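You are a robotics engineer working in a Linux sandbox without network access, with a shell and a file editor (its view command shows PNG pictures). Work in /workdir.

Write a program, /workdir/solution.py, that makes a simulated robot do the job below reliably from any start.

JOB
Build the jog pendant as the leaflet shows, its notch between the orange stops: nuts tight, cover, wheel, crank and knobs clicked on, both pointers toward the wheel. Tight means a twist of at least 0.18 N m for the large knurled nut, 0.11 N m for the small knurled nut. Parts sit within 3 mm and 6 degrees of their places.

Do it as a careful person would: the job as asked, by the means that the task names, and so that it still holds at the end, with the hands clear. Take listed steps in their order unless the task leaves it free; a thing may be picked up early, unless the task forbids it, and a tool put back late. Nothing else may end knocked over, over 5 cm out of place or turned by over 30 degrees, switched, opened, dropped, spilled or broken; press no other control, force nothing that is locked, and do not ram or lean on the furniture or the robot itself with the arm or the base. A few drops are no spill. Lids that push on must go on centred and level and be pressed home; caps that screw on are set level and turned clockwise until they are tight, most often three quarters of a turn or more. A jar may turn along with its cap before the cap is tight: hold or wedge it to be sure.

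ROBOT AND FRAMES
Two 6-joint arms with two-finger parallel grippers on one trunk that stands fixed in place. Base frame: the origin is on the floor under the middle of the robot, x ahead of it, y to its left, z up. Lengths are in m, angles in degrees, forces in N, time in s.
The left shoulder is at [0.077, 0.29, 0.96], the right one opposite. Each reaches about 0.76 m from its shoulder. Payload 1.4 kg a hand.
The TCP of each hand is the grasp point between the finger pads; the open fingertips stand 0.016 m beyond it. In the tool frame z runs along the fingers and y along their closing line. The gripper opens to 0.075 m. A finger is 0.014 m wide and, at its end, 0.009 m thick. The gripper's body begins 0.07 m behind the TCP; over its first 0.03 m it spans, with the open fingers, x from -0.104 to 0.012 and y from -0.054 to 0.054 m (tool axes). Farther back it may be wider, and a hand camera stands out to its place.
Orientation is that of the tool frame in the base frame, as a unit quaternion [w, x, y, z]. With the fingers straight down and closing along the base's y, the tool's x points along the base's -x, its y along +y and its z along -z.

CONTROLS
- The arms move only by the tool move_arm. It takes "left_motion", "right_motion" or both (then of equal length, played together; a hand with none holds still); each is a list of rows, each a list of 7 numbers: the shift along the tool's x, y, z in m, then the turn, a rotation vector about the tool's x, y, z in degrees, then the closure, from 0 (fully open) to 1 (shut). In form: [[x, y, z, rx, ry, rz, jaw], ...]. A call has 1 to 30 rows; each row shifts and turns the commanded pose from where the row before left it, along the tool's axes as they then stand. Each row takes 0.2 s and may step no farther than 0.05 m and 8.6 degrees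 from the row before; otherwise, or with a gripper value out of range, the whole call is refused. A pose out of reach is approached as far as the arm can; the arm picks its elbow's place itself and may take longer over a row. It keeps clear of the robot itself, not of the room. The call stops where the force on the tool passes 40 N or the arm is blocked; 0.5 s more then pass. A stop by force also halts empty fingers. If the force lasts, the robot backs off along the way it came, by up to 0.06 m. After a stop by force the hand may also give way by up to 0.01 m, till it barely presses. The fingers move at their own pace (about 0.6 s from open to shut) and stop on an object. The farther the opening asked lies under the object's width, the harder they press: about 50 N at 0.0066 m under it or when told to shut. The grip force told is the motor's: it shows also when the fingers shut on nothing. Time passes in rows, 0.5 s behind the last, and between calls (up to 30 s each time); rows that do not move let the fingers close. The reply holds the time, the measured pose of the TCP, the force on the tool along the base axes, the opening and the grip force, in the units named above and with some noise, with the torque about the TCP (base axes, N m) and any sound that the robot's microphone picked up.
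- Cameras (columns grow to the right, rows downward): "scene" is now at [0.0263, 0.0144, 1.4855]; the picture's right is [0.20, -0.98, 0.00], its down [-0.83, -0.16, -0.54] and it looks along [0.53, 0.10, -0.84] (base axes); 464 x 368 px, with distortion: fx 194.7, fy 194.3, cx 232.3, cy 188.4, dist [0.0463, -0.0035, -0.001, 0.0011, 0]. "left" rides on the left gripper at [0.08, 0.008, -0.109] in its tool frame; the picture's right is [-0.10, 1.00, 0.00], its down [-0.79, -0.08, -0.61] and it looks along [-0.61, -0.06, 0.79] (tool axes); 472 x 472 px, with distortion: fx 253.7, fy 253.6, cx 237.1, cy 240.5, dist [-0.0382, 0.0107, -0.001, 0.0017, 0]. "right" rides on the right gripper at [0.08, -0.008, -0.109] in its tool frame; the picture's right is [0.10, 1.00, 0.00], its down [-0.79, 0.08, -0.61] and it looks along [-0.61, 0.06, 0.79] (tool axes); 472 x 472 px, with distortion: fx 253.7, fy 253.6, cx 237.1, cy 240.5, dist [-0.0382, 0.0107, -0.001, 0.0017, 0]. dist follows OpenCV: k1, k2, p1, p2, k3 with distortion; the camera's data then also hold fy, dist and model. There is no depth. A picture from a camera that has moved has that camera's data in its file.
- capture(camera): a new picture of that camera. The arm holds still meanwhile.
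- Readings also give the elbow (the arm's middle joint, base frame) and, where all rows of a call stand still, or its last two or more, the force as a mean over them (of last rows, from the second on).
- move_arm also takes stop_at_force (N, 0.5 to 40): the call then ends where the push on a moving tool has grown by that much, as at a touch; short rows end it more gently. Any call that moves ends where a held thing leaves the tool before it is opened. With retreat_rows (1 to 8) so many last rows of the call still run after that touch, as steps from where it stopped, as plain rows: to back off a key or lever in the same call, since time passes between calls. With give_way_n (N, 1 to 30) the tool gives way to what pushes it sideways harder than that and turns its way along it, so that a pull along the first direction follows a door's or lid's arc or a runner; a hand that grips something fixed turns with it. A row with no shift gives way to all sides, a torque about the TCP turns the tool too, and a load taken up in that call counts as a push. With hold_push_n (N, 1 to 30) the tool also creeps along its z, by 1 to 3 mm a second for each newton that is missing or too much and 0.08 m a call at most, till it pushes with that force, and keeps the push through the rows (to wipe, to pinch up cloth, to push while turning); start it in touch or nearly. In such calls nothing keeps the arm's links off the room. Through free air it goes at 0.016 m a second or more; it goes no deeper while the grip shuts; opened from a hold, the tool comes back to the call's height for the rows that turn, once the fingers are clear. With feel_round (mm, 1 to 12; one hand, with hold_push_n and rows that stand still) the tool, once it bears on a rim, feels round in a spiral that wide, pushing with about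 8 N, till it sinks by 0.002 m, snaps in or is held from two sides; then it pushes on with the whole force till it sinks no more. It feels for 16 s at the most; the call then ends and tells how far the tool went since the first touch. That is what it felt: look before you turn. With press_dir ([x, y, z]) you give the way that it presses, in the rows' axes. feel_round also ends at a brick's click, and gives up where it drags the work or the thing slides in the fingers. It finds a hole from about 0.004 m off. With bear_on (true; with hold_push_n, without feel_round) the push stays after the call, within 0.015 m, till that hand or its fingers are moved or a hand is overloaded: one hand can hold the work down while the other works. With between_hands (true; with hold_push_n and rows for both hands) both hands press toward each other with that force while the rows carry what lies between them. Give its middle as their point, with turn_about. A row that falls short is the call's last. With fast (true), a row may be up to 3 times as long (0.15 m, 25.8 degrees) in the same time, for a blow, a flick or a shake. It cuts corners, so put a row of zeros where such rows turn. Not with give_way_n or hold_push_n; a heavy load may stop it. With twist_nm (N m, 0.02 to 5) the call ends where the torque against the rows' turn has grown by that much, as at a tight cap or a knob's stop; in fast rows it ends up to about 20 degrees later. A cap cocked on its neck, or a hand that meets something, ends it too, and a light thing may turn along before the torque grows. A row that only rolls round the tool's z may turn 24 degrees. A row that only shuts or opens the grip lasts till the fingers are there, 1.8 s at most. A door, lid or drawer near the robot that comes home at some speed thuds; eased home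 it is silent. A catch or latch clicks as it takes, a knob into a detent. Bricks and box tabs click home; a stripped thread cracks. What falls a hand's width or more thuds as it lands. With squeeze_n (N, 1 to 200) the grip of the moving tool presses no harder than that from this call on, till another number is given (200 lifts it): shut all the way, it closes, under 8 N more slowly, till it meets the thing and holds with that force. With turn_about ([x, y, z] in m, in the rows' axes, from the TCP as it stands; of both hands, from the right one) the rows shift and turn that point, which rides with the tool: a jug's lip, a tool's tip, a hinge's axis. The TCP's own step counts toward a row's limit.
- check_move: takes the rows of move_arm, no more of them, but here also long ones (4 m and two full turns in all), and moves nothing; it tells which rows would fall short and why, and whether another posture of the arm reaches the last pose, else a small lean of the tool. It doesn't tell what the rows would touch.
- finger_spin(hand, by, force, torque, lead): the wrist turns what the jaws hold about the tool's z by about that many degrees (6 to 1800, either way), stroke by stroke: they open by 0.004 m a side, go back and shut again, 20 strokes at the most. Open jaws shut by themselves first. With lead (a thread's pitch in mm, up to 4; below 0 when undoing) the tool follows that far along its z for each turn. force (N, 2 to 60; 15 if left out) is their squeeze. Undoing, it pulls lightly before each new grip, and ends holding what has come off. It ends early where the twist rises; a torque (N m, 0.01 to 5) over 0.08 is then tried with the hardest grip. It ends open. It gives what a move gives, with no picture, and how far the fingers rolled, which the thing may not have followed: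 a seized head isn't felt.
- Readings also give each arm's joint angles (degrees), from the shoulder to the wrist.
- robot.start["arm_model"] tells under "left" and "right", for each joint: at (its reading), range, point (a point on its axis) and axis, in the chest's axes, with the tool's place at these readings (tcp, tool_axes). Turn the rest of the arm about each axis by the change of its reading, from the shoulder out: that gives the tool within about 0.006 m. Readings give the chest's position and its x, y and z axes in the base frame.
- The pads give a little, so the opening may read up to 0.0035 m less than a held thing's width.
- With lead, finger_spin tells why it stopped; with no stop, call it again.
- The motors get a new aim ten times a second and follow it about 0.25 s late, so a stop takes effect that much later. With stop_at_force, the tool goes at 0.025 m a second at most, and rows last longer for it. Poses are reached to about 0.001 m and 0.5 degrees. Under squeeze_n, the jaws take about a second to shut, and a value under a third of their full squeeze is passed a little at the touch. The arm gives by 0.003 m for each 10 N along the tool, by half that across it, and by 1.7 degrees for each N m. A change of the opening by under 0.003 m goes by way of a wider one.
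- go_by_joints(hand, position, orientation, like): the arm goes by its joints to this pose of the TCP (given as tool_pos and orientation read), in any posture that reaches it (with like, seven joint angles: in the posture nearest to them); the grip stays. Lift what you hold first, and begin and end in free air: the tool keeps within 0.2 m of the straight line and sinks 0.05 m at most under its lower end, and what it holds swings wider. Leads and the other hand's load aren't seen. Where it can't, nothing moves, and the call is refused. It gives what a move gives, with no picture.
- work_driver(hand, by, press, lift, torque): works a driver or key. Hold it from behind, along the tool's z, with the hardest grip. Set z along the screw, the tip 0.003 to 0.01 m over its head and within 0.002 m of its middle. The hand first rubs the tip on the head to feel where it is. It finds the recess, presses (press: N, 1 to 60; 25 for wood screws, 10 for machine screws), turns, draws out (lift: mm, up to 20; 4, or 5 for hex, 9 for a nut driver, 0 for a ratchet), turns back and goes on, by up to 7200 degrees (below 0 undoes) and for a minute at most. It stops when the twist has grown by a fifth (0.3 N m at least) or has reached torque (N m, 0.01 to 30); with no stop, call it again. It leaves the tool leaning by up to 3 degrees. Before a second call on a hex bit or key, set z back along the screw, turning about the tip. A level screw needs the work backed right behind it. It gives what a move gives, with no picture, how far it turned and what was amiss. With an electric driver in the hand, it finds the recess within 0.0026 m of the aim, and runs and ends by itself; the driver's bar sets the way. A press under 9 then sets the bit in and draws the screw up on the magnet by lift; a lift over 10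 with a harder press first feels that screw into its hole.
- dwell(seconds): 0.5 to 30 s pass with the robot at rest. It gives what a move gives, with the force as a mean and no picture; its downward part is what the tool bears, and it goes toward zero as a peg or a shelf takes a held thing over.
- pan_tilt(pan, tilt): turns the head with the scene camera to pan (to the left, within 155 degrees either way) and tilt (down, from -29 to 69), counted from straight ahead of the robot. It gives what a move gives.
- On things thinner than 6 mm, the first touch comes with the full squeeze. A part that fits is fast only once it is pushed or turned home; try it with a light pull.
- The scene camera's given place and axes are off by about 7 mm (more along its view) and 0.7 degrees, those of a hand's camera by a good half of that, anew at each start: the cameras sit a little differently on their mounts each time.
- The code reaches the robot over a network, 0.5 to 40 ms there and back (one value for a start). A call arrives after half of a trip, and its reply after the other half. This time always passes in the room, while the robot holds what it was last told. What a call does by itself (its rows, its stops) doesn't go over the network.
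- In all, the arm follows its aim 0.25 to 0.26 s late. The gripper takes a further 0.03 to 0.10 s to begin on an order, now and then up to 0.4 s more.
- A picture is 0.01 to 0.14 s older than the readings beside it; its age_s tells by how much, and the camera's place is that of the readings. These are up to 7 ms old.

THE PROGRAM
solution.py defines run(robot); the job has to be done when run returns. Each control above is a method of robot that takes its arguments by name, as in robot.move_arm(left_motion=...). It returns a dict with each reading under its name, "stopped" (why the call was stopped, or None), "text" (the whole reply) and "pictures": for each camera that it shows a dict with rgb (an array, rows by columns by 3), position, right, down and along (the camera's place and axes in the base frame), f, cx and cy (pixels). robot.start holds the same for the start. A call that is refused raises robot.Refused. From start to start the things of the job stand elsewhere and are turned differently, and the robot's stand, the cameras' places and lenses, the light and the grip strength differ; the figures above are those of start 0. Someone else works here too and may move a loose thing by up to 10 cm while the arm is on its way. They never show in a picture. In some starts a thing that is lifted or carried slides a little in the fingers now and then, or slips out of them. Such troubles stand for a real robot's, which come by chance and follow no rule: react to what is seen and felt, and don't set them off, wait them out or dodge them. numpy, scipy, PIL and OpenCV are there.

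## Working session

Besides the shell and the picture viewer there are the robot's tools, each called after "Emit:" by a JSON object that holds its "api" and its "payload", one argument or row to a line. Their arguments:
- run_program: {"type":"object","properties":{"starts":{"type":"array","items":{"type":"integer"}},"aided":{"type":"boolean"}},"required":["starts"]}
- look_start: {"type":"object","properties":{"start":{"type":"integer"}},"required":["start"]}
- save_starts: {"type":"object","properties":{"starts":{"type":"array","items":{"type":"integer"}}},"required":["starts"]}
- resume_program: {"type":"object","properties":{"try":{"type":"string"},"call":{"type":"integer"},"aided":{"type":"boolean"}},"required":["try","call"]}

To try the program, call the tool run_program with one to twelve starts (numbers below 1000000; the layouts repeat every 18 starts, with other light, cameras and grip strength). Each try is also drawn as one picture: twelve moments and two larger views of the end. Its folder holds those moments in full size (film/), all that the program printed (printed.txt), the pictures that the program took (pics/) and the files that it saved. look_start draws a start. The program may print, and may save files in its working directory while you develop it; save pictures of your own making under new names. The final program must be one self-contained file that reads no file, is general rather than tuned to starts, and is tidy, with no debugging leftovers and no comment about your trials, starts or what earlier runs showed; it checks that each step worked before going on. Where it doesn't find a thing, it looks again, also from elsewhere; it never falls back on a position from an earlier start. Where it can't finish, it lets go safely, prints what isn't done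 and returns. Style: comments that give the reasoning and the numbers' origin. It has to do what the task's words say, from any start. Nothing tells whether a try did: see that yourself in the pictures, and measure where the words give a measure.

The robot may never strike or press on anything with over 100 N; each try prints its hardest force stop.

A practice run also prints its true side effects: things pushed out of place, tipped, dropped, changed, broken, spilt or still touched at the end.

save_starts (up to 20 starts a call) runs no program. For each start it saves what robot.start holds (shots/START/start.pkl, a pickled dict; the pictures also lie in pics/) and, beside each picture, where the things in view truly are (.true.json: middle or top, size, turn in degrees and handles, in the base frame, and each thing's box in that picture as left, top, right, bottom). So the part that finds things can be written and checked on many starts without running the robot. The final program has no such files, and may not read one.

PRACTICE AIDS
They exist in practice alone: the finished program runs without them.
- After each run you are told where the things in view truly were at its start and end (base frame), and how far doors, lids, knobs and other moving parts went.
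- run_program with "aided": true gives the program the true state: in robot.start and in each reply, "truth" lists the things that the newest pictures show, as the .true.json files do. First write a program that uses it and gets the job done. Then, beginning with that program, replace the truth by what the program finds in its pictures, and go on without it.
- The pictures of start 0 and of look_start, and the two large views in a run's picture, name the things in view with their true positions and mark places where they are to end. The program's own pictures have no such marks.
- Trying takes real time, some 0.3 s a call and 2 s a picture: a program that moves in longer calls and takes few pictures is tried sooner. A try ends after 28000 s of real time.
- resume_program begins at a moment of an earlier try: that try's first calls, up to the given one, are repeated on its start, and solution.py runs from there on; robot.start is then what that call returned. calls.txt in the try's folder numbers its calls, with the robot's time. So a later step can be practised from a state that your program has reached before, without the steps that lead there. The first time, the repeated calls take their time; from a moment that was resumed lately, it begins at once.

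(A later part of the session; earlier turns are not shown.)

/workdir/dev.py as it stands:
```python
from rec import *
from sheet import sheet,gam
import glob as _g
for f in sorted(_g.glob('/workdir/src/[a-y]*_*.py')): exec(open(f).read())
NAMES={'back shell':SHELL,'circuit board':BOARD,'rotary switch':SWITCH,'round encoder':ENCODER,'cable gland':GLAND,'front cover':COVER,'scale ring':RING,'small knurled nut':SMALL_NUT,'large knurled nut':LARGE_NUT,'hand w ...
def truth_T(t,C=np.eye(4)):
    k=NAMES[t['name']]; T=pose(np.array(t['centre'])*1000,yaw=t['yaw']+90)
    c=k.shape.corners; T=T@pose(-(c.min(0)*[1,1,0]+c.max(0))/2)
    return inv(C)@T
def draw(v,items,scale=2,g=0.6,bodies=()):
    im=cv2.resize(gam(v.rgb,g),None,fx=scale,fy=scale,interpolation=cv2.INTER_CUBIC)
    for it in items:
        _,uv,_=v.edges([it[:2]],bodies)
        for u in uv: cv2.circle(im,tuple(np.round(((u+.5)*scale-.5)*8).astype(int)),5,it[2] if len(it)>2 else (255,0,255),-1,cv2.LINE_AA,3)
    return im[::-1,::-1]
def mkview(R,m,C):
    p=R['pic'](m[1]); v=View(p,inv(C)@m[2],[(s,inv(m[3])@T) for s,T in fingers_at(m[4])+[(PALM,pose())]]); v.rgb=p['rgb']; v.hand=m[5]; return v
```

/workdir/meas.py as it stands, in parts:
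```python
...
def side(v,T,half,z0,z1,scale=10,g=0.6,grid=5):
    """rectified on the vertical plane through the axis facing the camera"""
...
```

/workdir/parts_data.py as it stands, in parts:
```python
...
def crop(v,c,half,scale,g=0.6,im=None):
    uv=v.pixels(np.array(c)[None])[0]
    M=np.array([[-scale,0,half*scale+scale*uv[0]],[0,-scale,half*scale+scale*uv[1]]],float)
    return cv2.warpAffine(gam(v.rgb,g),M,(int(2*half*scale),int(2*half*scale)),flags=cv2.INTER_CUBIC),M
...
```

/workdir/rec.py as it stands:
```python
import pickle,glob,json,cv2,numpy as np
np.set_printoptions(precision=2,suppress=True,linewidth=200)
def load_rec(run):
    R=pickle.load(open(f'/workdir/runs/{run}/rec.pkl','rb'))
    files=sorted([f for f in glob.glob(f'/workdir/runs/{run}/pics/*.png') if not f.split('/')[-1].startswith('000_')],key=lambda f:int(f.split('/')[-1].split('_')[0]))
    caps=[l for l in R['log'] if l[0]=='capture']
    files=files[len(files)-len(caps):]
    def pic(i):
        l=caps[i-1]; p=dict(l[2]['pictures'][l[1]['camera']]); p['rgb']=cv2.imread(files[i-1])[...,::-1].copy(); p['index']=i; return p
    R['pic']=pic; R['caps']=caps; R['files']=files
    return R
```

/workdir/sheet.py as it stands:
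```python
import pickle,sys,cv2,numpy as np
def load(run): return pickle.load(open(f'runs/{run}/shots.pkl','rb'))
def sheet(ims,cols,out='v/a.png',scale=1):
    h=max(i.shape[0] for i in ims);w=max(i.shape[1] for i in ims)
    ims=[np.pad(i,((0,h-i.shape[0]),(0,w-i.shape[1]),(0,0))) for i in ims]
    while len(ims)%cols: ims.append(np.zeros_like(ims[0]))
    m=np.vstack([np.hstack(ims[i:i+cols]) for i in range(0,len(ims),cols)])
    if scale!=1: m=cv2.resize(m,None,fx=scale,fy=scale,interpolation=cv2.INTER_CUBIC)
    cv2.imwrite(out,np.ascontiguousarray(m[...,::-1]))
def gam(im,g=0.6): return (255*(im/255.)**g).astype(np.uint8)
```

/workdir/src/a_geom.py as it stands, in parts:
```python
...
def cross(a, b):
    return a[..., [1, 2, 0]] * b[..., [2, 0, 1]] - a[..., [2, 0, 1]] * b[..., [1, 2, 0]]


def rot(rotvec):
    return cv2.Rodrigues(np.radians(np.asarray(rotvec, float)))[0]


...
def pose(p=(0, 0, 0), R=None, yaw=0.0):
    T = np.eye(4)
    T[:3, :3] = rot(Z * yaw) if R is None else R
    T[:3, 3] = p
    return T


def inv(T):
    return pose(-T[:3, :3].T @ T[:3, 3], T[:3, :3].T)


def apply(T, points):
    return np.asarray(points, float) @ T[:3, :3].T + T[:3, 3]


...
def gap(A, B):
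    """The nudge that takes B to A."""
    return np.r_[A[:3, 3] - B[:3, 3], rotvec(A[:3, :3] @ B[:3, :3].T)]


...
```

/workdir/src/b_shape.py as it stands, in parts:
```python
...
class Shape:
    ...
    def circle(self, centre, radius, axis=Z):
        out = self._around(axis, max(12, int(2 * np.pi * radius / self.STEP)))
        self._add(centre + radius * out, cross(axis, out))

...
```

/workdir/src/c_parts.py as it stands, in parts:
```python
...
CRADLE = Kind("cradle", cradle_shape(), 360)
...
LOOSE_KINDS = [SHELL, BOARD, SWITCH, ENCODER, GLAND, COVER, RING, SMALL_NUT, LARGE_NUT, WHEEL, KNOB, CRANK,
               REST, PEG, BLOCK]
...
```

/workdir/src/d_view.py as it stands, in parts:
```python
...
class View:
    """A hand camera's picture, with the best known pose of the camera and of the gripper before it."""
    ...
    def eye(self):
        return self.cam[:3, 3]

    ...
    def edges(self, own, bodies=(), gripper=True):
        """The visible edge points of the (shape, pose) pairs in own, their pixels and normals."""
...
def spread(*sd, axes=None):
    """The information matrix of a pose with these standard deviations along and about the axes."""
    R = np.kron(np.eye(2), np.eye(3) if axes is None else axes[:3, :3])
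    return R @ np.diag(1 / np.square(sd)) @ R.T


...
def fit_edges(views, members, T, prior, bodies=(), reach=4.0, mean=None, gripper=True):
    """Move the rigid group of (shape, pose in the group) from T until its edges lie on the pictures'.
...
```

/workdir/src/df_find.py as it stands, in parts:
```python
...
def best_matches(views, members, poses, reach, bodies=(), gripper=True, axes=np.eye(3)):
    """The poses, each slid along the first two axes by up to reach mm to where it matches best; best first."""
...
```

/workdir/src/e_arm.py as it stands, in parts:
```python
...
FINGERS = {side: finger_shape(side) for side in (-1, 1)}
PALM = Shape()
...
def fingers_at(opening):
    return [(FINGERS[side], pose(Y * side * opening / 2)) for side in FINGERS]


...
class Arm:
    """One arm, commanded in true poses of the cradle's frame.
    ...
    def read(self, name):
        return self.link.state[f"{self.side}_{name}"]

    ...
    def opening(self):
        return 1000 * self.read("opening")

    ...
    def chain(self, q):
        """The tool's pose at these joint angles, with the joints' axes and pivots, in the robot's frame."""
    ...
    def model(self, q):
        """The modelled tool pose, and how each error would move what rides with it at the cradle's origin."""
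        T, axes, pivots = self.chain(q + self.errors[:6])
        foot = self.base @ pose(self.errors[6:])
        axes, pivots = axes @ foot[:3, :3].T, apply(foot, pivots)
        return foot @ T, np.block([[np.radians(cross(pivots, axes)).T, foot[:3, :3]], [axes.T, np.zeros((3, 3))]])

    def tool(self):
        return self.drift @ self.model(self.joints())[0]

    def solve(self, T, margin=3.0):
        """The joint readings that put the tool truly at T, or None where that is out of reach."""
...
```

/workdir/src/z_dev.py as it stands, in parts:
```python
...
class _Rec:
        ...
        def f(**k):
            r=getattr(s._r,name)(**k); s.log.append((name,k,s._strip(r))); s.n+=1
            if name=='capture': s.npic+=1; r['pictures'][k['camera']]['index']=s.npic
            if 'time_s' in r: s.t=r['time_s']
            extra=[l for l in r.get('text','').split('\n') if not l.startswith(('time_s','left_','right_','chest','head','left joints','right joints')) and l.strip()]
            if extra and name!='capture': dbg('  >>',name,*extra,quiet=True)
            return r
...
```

View /workdir/v/a.png

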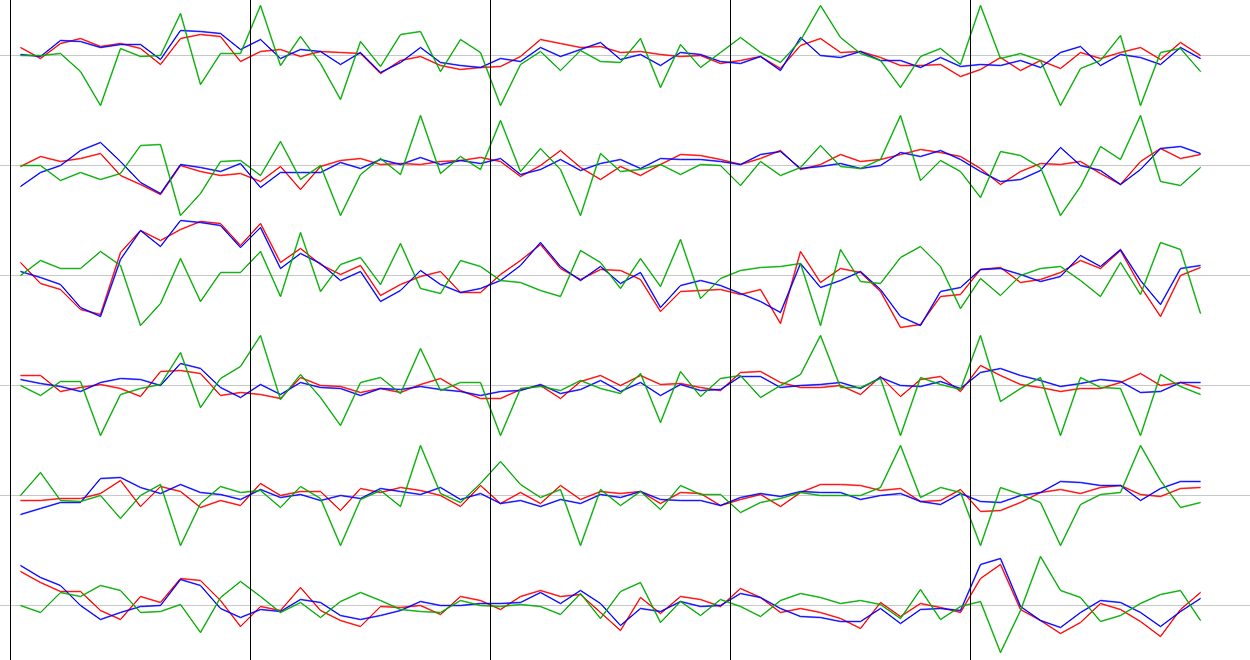

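```bash
cd /workdir && cat >> dev.py <<'EOF'
def dbg(*a,**k): pass
KN={k.name:k for k in LOOSE_KINDS+[CRADLE]}
def getview(R,i):
    d=R['views'][i]; p=R['pic'](i); v=View(p,d['cam'],list(zip([FINGERS[-1],FINGERS[1],PALM],d['gripper']))); v.rgb=p['rgb']; v.index=i
    v.things=[(KN[n].shape,T) for n,T in d['things']]; v.named=d['things']; return v
def show(run,ids,cols=3,crop=None,scale=1,edges=True,g=0.6):
    R=load_rec(run) if isinstance(run,str) else run; ims=[]
    for i in ids:
        if i in R['views']:
            v=getview(R,i); im=cv2.resize(gam(v.rgb,g),None,fx=scale,fy=scale,interpolation=cv2.INTER_CUBIC)
            for k,it in enumerate(v.things if edges else []):
                _,uv,_=v.edges([it],v.things[:k]+v.things[k+1:])
                for u in uv: cv2.circle(im,tuple(np.round(((u+.5)*scale-.5)*8).astype(int)),4,(255,0,255) if k else (0,200,255),-1,cv2.LINE_AA,3)
        else: im=cv2.resize(gam(R['pic'](i)['rgb'],g),None,fx=scale,fy=scale,interpolation=cv2.INTER_CUBIC)
        if crop: im=im[int(crop[1]*scale):int(crop[3]*scale),int(crop[0]*scale):int(crop[2]*scale)]
        im=np.ascontiguousarray(im[::-1,::-1]); cv2.putText(im,str(i),(4,16),0,.55,(255,255,0),2); ims.append(im)
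    sheet(ims,min(cols,len(ims)))
EOF
cat > show.py <<'EOF'
from dev import *
import sys
# show.py run mode ids..   mode: f full, c crop x3 near fingers, m medium; append n = no edges
run,mode=sys.argv[1:3]; ids=[int(x) for x in sys.argv[3:]]
run=sorted(_r.split('/')[-1] for _r in glob.glob(f'/workdir/runs/{run}'))[-1]
o=dict(f=dict(cols=3),s=dict(cols=4,scale=.75),c=dict(cols=3,crop=(155,130,320,290),scale=3),m=dict(cols=2,crop=(95,40,380,300),scale=2.4),t=dict(cols=4,crop=(175,150,300,275),scale=3))[mode[0]]
show(run,ids,edges='n' not in mode,**o)
EOF
grep look runs/012_start7/log.txt | head -24 | cut -c1-90; python3 show.py 012_start7 s 22 23 24 25 26 27 28 29 30
```

```text
  10   11s look left off=[-0.1 -11.4 2.9 0.0 0.0 0.0] q=0.68 n=771 #4
  12   12s look left off=[1.7 2.1 0.2 0.3 0.1 0.1] q=0.67 n=757 #5
  14   14s look left off=[0.8 0.5 1.0 0.1 -0.6 0.2] q=0.64 n=796 #6
  16   18s look left off=[-1.4 -0.9 0.3 0.2 0.2 -0.1] q=0.68 n=625 #7
  18   20s look left off=[-1.7 -0.7 1.1 -0.0 -0.2 0.0] q=0.69 n=620 #8
  20   24s look left off=[0.5 2.4 -0.6 -0.3 -0.1 0.1] q=0.63 n=507 #9
  22   26s look left off=[-1.0 3.6 0.6 0.1 0.0 0.1] q=0.62 n=370 #10
  24   28s look left off=[2.2 -1.4 1.8 -0.5 -0.7 -0.1] q=0.63 n=773 #11
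  26   30s look left off=[1.2 0.2 1.2 -0.1 -0.4 -0.2] q=0.67 n=407 #12
  28   33s look left off=[-1.0 -0.0 1.0 -0.2 0.0 -0.0] q=0.64 n=183 #13
  41   45s look right off=[-0.5 -0.3 -0.3 -0.2 0.1 -0.1] q=0.52 n=802 #19
  43   47s look right off=[-2.2 2.3 0.8 -0.2 0.8 0.2] q=0.59 n=774 #20
  45   49s look right off=[-10.2 2.6 -2.8 0.4 -0.7 -0.1] q=0.62 n=802 #21
  47   52s look right off=[0.0 -0.0 0.0 0.0 0.0 0.0] q=0.27 n=618 #22
  49   55s look right off=[-2.2 -9.7 -1.6 -0.2 0.4 0.2] q=0.63 n=634 #23
  51   58s look right off=[4.7 2.6 1.6 0.5 -0.1 -0.2] q=0.56 n=533 #24
  53   60s look right off=[-4.9 -1.2 -5.8 -0.7 1.1 -0.2] q=0.62 n=436 #25
  55   62s look right off=[3.6 6.6 3.7 1.4 -1.1 0.1] q=0.58 n=777 #26
  57   63s look right off=[1.1 0.1 -2.7 -0.0 -0.1 -0.1] q=0.49 n=435 #27
  59   66s look right off=[-13.0 -16.8 -1.2 -1.4 2.4 -0.2] q=0.38 n=376 #28
  63   70s look right off=[2.9 -2.1 1.6 0.1 -0.6 -0.3] q=0.51 n=321 #30
  67  102s look left off=[-1.2 -1.2 -0.4 0.2 0.1 -0.1] q=0.66 n=652 #31
  69  103s look left off=[-0.9 -0.7 -0.3 0.2 0.0 -0.2] q=0.67 n=639 #32
  71  104s look left off=[-0.2 -0.6 0.3 0.0 -0.0 -0.1] q=0.66 n=637 #33
```

View /workdir/v/a.png

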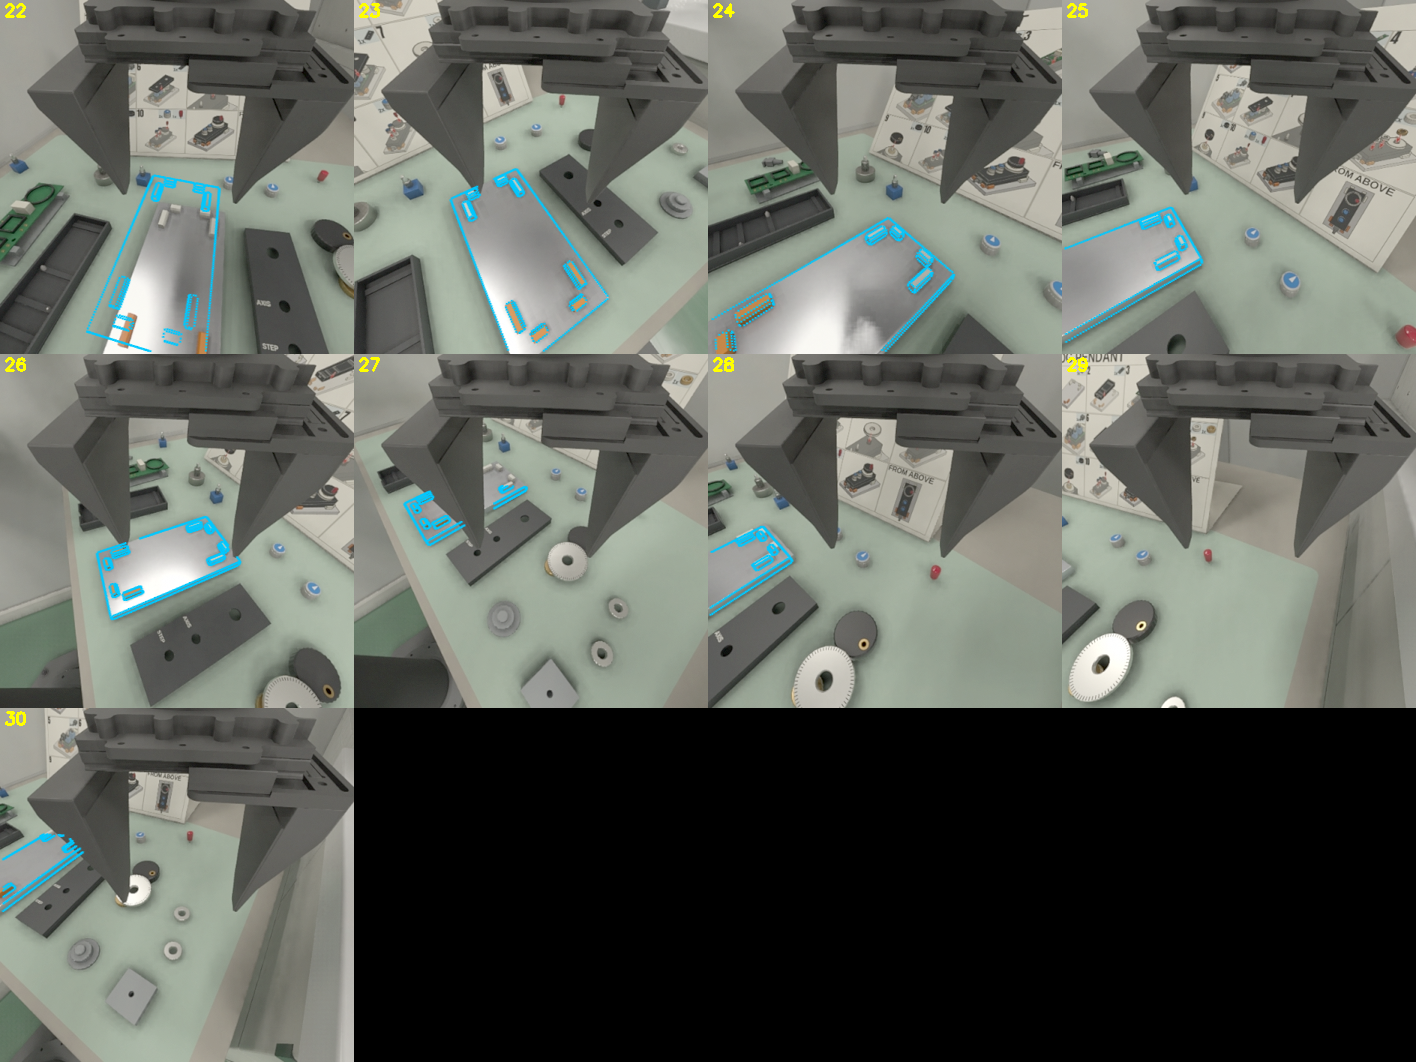

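```bash
cd /workdir && cat > t.py <<'EOF'
from dev import *
from scipy.optimize import least_squares
class L: pass
sets=[]
for run in ['012_start0','012_start7']:
    R=load_rec(run)
    for d in R['check']['survey']['arms']:
        a=Arm.__new__(Arm); a.__dict__.update(d); S=[(q,s,c) for q,s,c in a.sightings]
        sets.append((run,a,S)); print(run,a.side,a.errors.round(1),a.mount[:3,3].round(1),len(S))
for run in ['011_start0','011_start2','011_start6','011_start9','011_start11','011_start17']:
    R=load_rec(run); C=[m[1] for m in R['marks'] if m[0]=='C'][0]
    for h in ('left','right'):
        l=L(); l.state=dict(R['log'][0][2]); a=Arm(l,h); a.base=inv(C); S=[]
        for m in R['marks']:
            if m[0] in('cal','survey') and m[5]==h and m[8]>.5 and m[9]>300:
                S.append((m[6],m[3]@inv(m[7])@C,np.linalg.inv(m[10]/4+spread(*[50]*6))))
        sets.append((run,a,S))
def feats(a,q):
    T,ax,pv=a.chain(q); com=[(pv[2]+pv[1])/2,(pv[3]+pv[2])/2,pv[4],apply(T,Z*-110)]; m=[1.2,.9,.6,1.]
    first=[0,0,1,2,3,3]
    return np.array([sum(m[k]*cross(com[k]-pv[j],-Z)@ax[j] for k in range(first[j],4)) for j in range(6)])/100
def test(name,n,sd,f):
    out=[]
    for run,a,S in sets:
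        F=[feats(a,q) for q,_,_ in S]
        def res(x,raw=False):
            a.errors=x[:9].copy(); r=[]
            for (q,s,c),g in zip(S,F):
                dq,M=f(x[9:],q,g); T,J=a.model(q+dq); T=T@M; miss=gap(pose(),T@s)
                if raw: r.append(gap(inv(s),T)); continue
                r.append(np.linalg.solve(np.linalg.cholesky(c+J*a.PLAY**2@J.T),miss))
            return np.array(r) if raw else np.r_[np.ravel(r),x/np.r_[a.ERROR_SPREAD,sd]]
        o=least_squares(res,np.zeros(9+n),loss='soft_l1',f_scale=2,x_scale=np.r_[a.ERROR_SPREAD,sd]); r=res(o.x,True)
        out.append(np.sqrt((r[:,:3]**2).sum(1).mean()))
        if name in SHOW: print(run[4:],a.side[0],o.x.round(2))
    print(name,np.round(out,1))
SHOW=['grav']
I=np.eye(4)
test('base',0,[],lambda x,q,g:(0,I))
test('grav',6,[.3,.3,.3,1,1,1],lambda x,q,g:(x*g,I))
test('scale',6,[3]*6,lambda x,q,g:(x*(q-(0,45,90,45,90,0))/100,I))
test('tool',6,[3,3,3,2,2,2],lambda x,q,g:(0,pose(x[:3],rot(x[3:]))))
EOF
python3 t.py
```

```text
012_start0 left [ -1.5   0.3  -0.3   2.4   0.1  -1.7  10.3 -17.    1.5] [  80.9    5.8 -111. ] 12
012_start0 right [  0.6   0.5  -0.    0.3  -2.9  -3.   20.3 -19.9   3.2] [  80.6   -2.2 -104.9] 12
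012_start7 left [  1.3  -0.1   0.    2.5   1.6   1.4   3.7 -28.5   0.8] [  78.    10.7 -105.6] 11
012_start7 right [ -0.6   1.5  -1.2   4.9   2.1   2.2   3.1 -25.9  -7. ] [  81.4   -2.8 -114.1] 10
base [ 1.8  1.7  2.2  7.1  3.6  3.2  7.4 15.5  5.5 21.6  4.5  4.   3.7  3.8  3.8  4.3]
start0 l [ -1.53  -0.73  -0.07   2.76   0.06  -1.72  10.99 -17.72  -1.08  -0.     0.07  -0.07   0.29   0.17  -0.  ]
start0 r [  0.64  -0.35  -0.32   0.12  -2.9   -3.02  20.52 -19.71   3.84  -0.     0.07   0.1    0.2    0.12   0.03]
start7 l [  1.28  -0.51  -0.15   2.5    1.61   1.39   4.42 -28.53   0.41  -0.     0.02   0.07   0.56  -0.18  -0.  ]
start7 r [ -1.14   0.79  -0.58   5.65   2.26   1.61  -2.12 -23.32  -7.67  -0.     0.13  -0.41   1.1    0.74   0.28]
start0 l [ 0.01 -0.23  0.    1.66  0.29 -1.61  7.63 -0.38  4.25 -0.    0.08  0.02 -0.02 -0.19  0.02]
start0 r [-0.86  0.02 -0.5   0.41 -2.9  -3.25  2.73 -2.25  3.04  0.    0.07  0.06 -0.04 -0.06  0.01]
start2 l [ 0.04 -0.26  0.06  2.52  0.64 -2.46  7.99 -3.25 -1.9   0.    0.   -0.04  0.47 -0.42  0.09]
start2 r [-0.42 -0.27 -0.48 -0.64 -1.47  1.03 -1.69 -6.14  4.93  0.    0.07  0.19 -0.38  0.11 -0.01]
start6 l [-0.63 -0.53  0.15  1.51 -0.62  3.93  5.53  0.32 -3.17 -0.    0.01 -0.01  0.3  -0.38 -0.02]
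start6 r [-0.06 -0.09 -0.32  1.31  0.39  0.4   4.62 -1.48  1.43 -0.    0.05  0.07 -0.37  0.14  0.01]
start9 l [ 0.11 -0.07  0.25  0.24  1.15 -3.5  -0.28 -3.69  2.64 -0.   -0.02 -0.02  0.3  -0.47  0.05]
start9 r [-0.4   0.15 -0.22  3.95 -2.21 -1.26 12.79 -8.7   3.04 -0.    0.11 -0.15 -0.28 -0.12  0.03]
start11 l [ 0.21 -0.22 -0.04  2.39  2.1   3.82  6.21 -1.39 -1.84 -0.    0.01 -0.09  0.43 -0.45  0.04]
start11 r [-0.07 -0.34 -0.6   0.27 -0.46 -4.04  0.87 -2.06  2.5  -0.    0.07  0.07  0.11  0.04  0.04]
start17 l [-0.13 -0.33  0.1  -0.57  0.38 -0.42 -2.31 -0.58  2.42 -0.    0.    0.04  0.38 -0.33  0.02]
start17 r [-0.57 -0.28 -0.33 -1.7  -2.57 -0.83 -6.89 -7.34  7.87  0.    0.13 -0.03 -0.01  0.08  0.03]
grav [ 1.6  1.5  2.   6.6  3.4  2.8  7.4 15.   5.5 21.1  4.5  3.4  3.6  3.1  3.8  3.1]
scale [ 1.6  1.6  2.2  6.2  3.5  3.1  7.2 15.3  5.2 21.2  4.4  3.7  3.5  3.1  3.5  3.5]
tool [ 1.6  1.5  2.   6.   3.5  2.8  7.5 15.   5.7 20.5  4.5  3.6  3.6  2.2  3.8  3. ]
```

```bash
cd /workdir && cat >> t.py <<'EOF'
EOF
python3 - <<'EOF'
src=open('/workdir/t.py').read().split("SHOW=")[0]
exec(src)
SHOW=[]
def detail(k,n,sd,f):
    run,a,S=sets[k]; F=[feats(a,q) for q,_,_ in S]
    def res(x,raw=False):
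        a.errors=x[:9].copy(); r=[]
        for (q,s,c),g in zip(S,F):
            dq,M=f(x[9:],q,g); T,J=a.model(q+dq); T=T@M; miss=gap(pose(),T@s)
            if raw: r.append(gap(inv(s),T)); continue
            r.append(np.linalg.solve(np.linalg.cholesky(c+J*a.PLAY**2@J.T),miss))
        return np.array(r) if raw else np.r_[np.ravel(r),x/np.r_[a.ERROR_SPREAD,sd]]
    o=least_squares(res,np.zeros(9+n),loss='cauchy',f_scale=2,x_scale=np.r_[a.ERROR_SPREAD,sd]); r=res(o.x,True)
    print(run,a.side,o.x.round(1))
    for (q,_,c),e in zip(S,r): print(q.round(0),e.round(1),np.sqrt(np.diag(c))[[2,3,4]].round(2))
detail(3,0,[],lambda x,q,g:(0,np.eye(4)))
detail(1,0,[],lambda x,q,g:(0,np.eye(4)))
EOF
```

```text
012_start0 left [ -1.5   0.3  -0.3   2.4   0.1  -1.7  10.3 -17.    1.5] [  80.9    5.8 -111. ] 12
012_start0 right [  0.6   0.5  -0.    0.3  -2.9  -3.   20.3 -19.9   3.2] [  80.6   -2.2 -104.9] 12
012_start7 left [  1.3  -0.1   0.    2.5   1.6   1.4   3.7 -28.5   0.8] [  78.    10.7 -105.6] 11
012_start7 right [ -0.6   1.5  -1.2   4.9   2.1   2.2   3.1 -25.9  -7. ] [  81.4   -2.8 -114.1] 10
012_start7 right [ -0.5   2.1  -0.9   3.9   2.2   2.2   2.  -27.4  -0.6]
[46. 40. 57. 73. 90. -1.] [ 1.7 -1.5  0.4 -0.1  0.5  0.2] [0.94 0.62 0.54]
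[51. 48. 53. 64. 88. -1.] [ 2.7  1.2  1.8 -0.2  1.   0.3] [0.55 0.49 0.39]
[ 49.  60.  33.  73.  82. -46.] [-6.7  3.9 -0.5  0.3 -0.   0.1] [0.34 0.34 0.39]
[43. 50. 57. 66. 88. 78.] [-1.8 -7.7 -1.5 -0.   0.6  0.3] [0.4  0.6  0.33]
[45. 51. 56. 47. 88. -2.] [2.7 1.5 1.1 0.7 0.3 0.1] [0.34 0.42 0.48]
[ 32.  57.  40.  59.  83. -18.] [-4.2  0.7 -5.5 -0.4  1.5  0. ] [1.64 0.6  0.58]
[ 46.  47.  57.  70.  88. -16.] [ 2.9  5.9  3.4  1.3 -0.7  0.2] [0.64 0.45 0.48]
[ 32.  29.  88.  59.  89. -16.] [ 0.4  0.8 -3.6  0.1  0.1 -0.1] [1.48 0.62 0.63]
[ 21.  61.  29.  74.  85. -18.] [-12.2 -13.5  -0.6  -1.3   2.6  -0.1] [4.05 1.1  0.99]
[ 13.  20. 101.  52.  88. -14.] [ 0.  -0.2 -0.4  0.1 -0.4 -0.2] [3.48 0.7  0.94]
012_start0 right [  0.6   0.5   0.    0.3  -2.9  -3.   20.3 -20.    3.3]
[42. 38. 63. 59. 90. -1.] [ 0.6 -1.4  1.2 -0.3  0.2  0.1] [0.72 0.42 0.38]
[47. 40. 70. 48. 92.  3.] [ 0.2 -1.   0.6 -0.3  0.3  0.2] [0.56 0.38 0.28]
[ 40.  63.  30.  72.  78. -44.] [ 0.6  0.   0.1 -0.1 -0.2  0. ] [0.32 0.27 0.32]
[ 49.  57.  44.  66. 107.  50.] [-0.5  0.3 -0.9 -0.3  0.1 -0.1] [0.35 0.43 0.2 ]
[ 51.  52.  57.  57. 108.  49.] [-0.5  0.3 -1.8 -0.2  0.1 -0.1] [0.34 0.39 0.19]
[42. 46. 70. 33. 93.  3.] [-1.  -0.2 -1.3 -0.3 -0.1  0.1] [0.3  0.27 0.22]
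[ 29.  53.  52.  44.  84. -13.] [ 0.5 -1.9  0.  -0.2 -0.1 -0.2] [1.48 0.5  0.48]
[ 40.  44.  65.  61.  90. -12.] [-0.7 -0.  -0.4  0.1  0.   0. ] [0.71 0.38 0.38]
[ 28.  43.  67.  70.  93. -10.] [-0.1  0.7  1.4  0.1 -0.5 -0.3] [0.84 0.48 0.46]
[ 19.  58.  39.  63.  88. -13.] [-0.1  1.2  1.5 -0.  -0.1 -0. ] [2.53 0.64 0.72]
[  7.  45.  66.  50.  87. -13.] [-0.3 -0.6  0.4  0.1 -0.1 -0.1] [15.67  5.65  4.59]
[ 13.  35.  80.  65.  93. -10.] [ 0.6  2.1  2.5  0.1 -0.5 -0.1] [2.55 0.54 0.77]
```

```bash
cd /workdir && cat > t.py <<'EOF'
from dev import *
class L: pass
ims=[]
for run,ids in (('012_start7',(2,3,16,17,18)),('012_start0',(2,3,16,17,18))):
    R=load_rec(run); l=L(); l.state=dict(R['log'][0][2]); arms={h:Arm(l,h) for h in('left','right')}; n=0
    for e in R['log']:
        if e[0]=='move_arm': l.state.update(e[2])
        if e[0]=='capture':
            n+=1; a=arms[e[1]['camera']]
            if n in ids and n not in R['views'] and n!=18:
                p=R['pic'](n); fingers=fingers_at(a.opening()); tool=inv(a.mount)
                v=View(p,np.eye(4),[(s,tool@T) for s,T in fingers+[(PALM,pose())]]); v.rgb=p['rgb']
                near=best_matches([v],fingers,[tool],9,gripper=False,axes=v.cam)[0]
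                fit=fit_edges([v],fingers,near,spread(4,4,4,.25,.25,.25),reach=8,mean=tool,gripper=False)
                print(run,n,a.side,a.opening(),a.mount[:3,3],inv(near)[:3,3],inv(fit.T)[:3,3],round(fit.support,2),fit.count,np.sqrt(np.diag(np.linalg.inv(fit.information+spread(4,4,4,.25,.25,.25)))))
                a.mount=inv(fit.T)
                if run[-1]=='7':
                    v.gripper=[]; ims.append(draw(v,[(s,fit.T@T) for s,T in fingers],1.6)[130:480])
sheet(ims,2)
EOF
python3 t.py
```

```text
012_start7 2 left 75.2 [  78.97    5.98 -108.24] [  79.04   10.85 -107.81] [  78.14   10.85 -105.92] 0.68 72 [0.13 0.21 0.44 0.2  0.23 0.14]
012_start7 3 left 40.0 [  78.14   10.85 -105.92] [  78.14   10.85 -105.92] [  78.     10.66 -105.57] 0.71 79 [0.1  0.25 0.74 0.21 0.21 0.17]
012_start7 16 right 75.0 [  80.37   -6.59 -109.18] [  78.45   -1.89 -111.02] [  81.43   -0.83 -114.53] 0.4 72 [0.25 0.36 0.8  0.22 0.24 0.22]
012_start7 17 right 39.800000000000004 [  81.43   -0.83 -114.53] [  82.46   -2.43 -113.6 ] [  81.24   -2.88 -113.88] 0.39 76 [0.23 0.48 1.61 0.23 0.24 0.23]
012_start0 2 left 75.0 [  78.51    7.2  -110.1 ] [  80.42    5.89 -108.72] [  80.89    5.77 -110.69] 0.71 71 [0.13 0.22 0.45 0.2  0.23 0.14]
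012_start0 3 left 40.0 [  80.89    5.77 -110.69] [  81.48    5.83 -110.23] [  80.94    5.85 -110.98] 0.71 77 [0.1  0.27 0.81 0.21 0.21 0.18]
012_start0 16 right 74.7 [  79.57   -8.73 -110.64] [  82.66   -1.5  -108.79] [  80.18   -2.23 -104.19] 0.72 72 [0.13 0.21 0.42 0.2  0.23 0.14]
012_start0 17 right 40.0 [  80.18   -2.23 -104.19] [  80.18   -2.23 -104.19] [  80.6    -2.22 -104.89] 0.7 77 [0.1  0.25 0.77 0.21 0.21 0.17]
```

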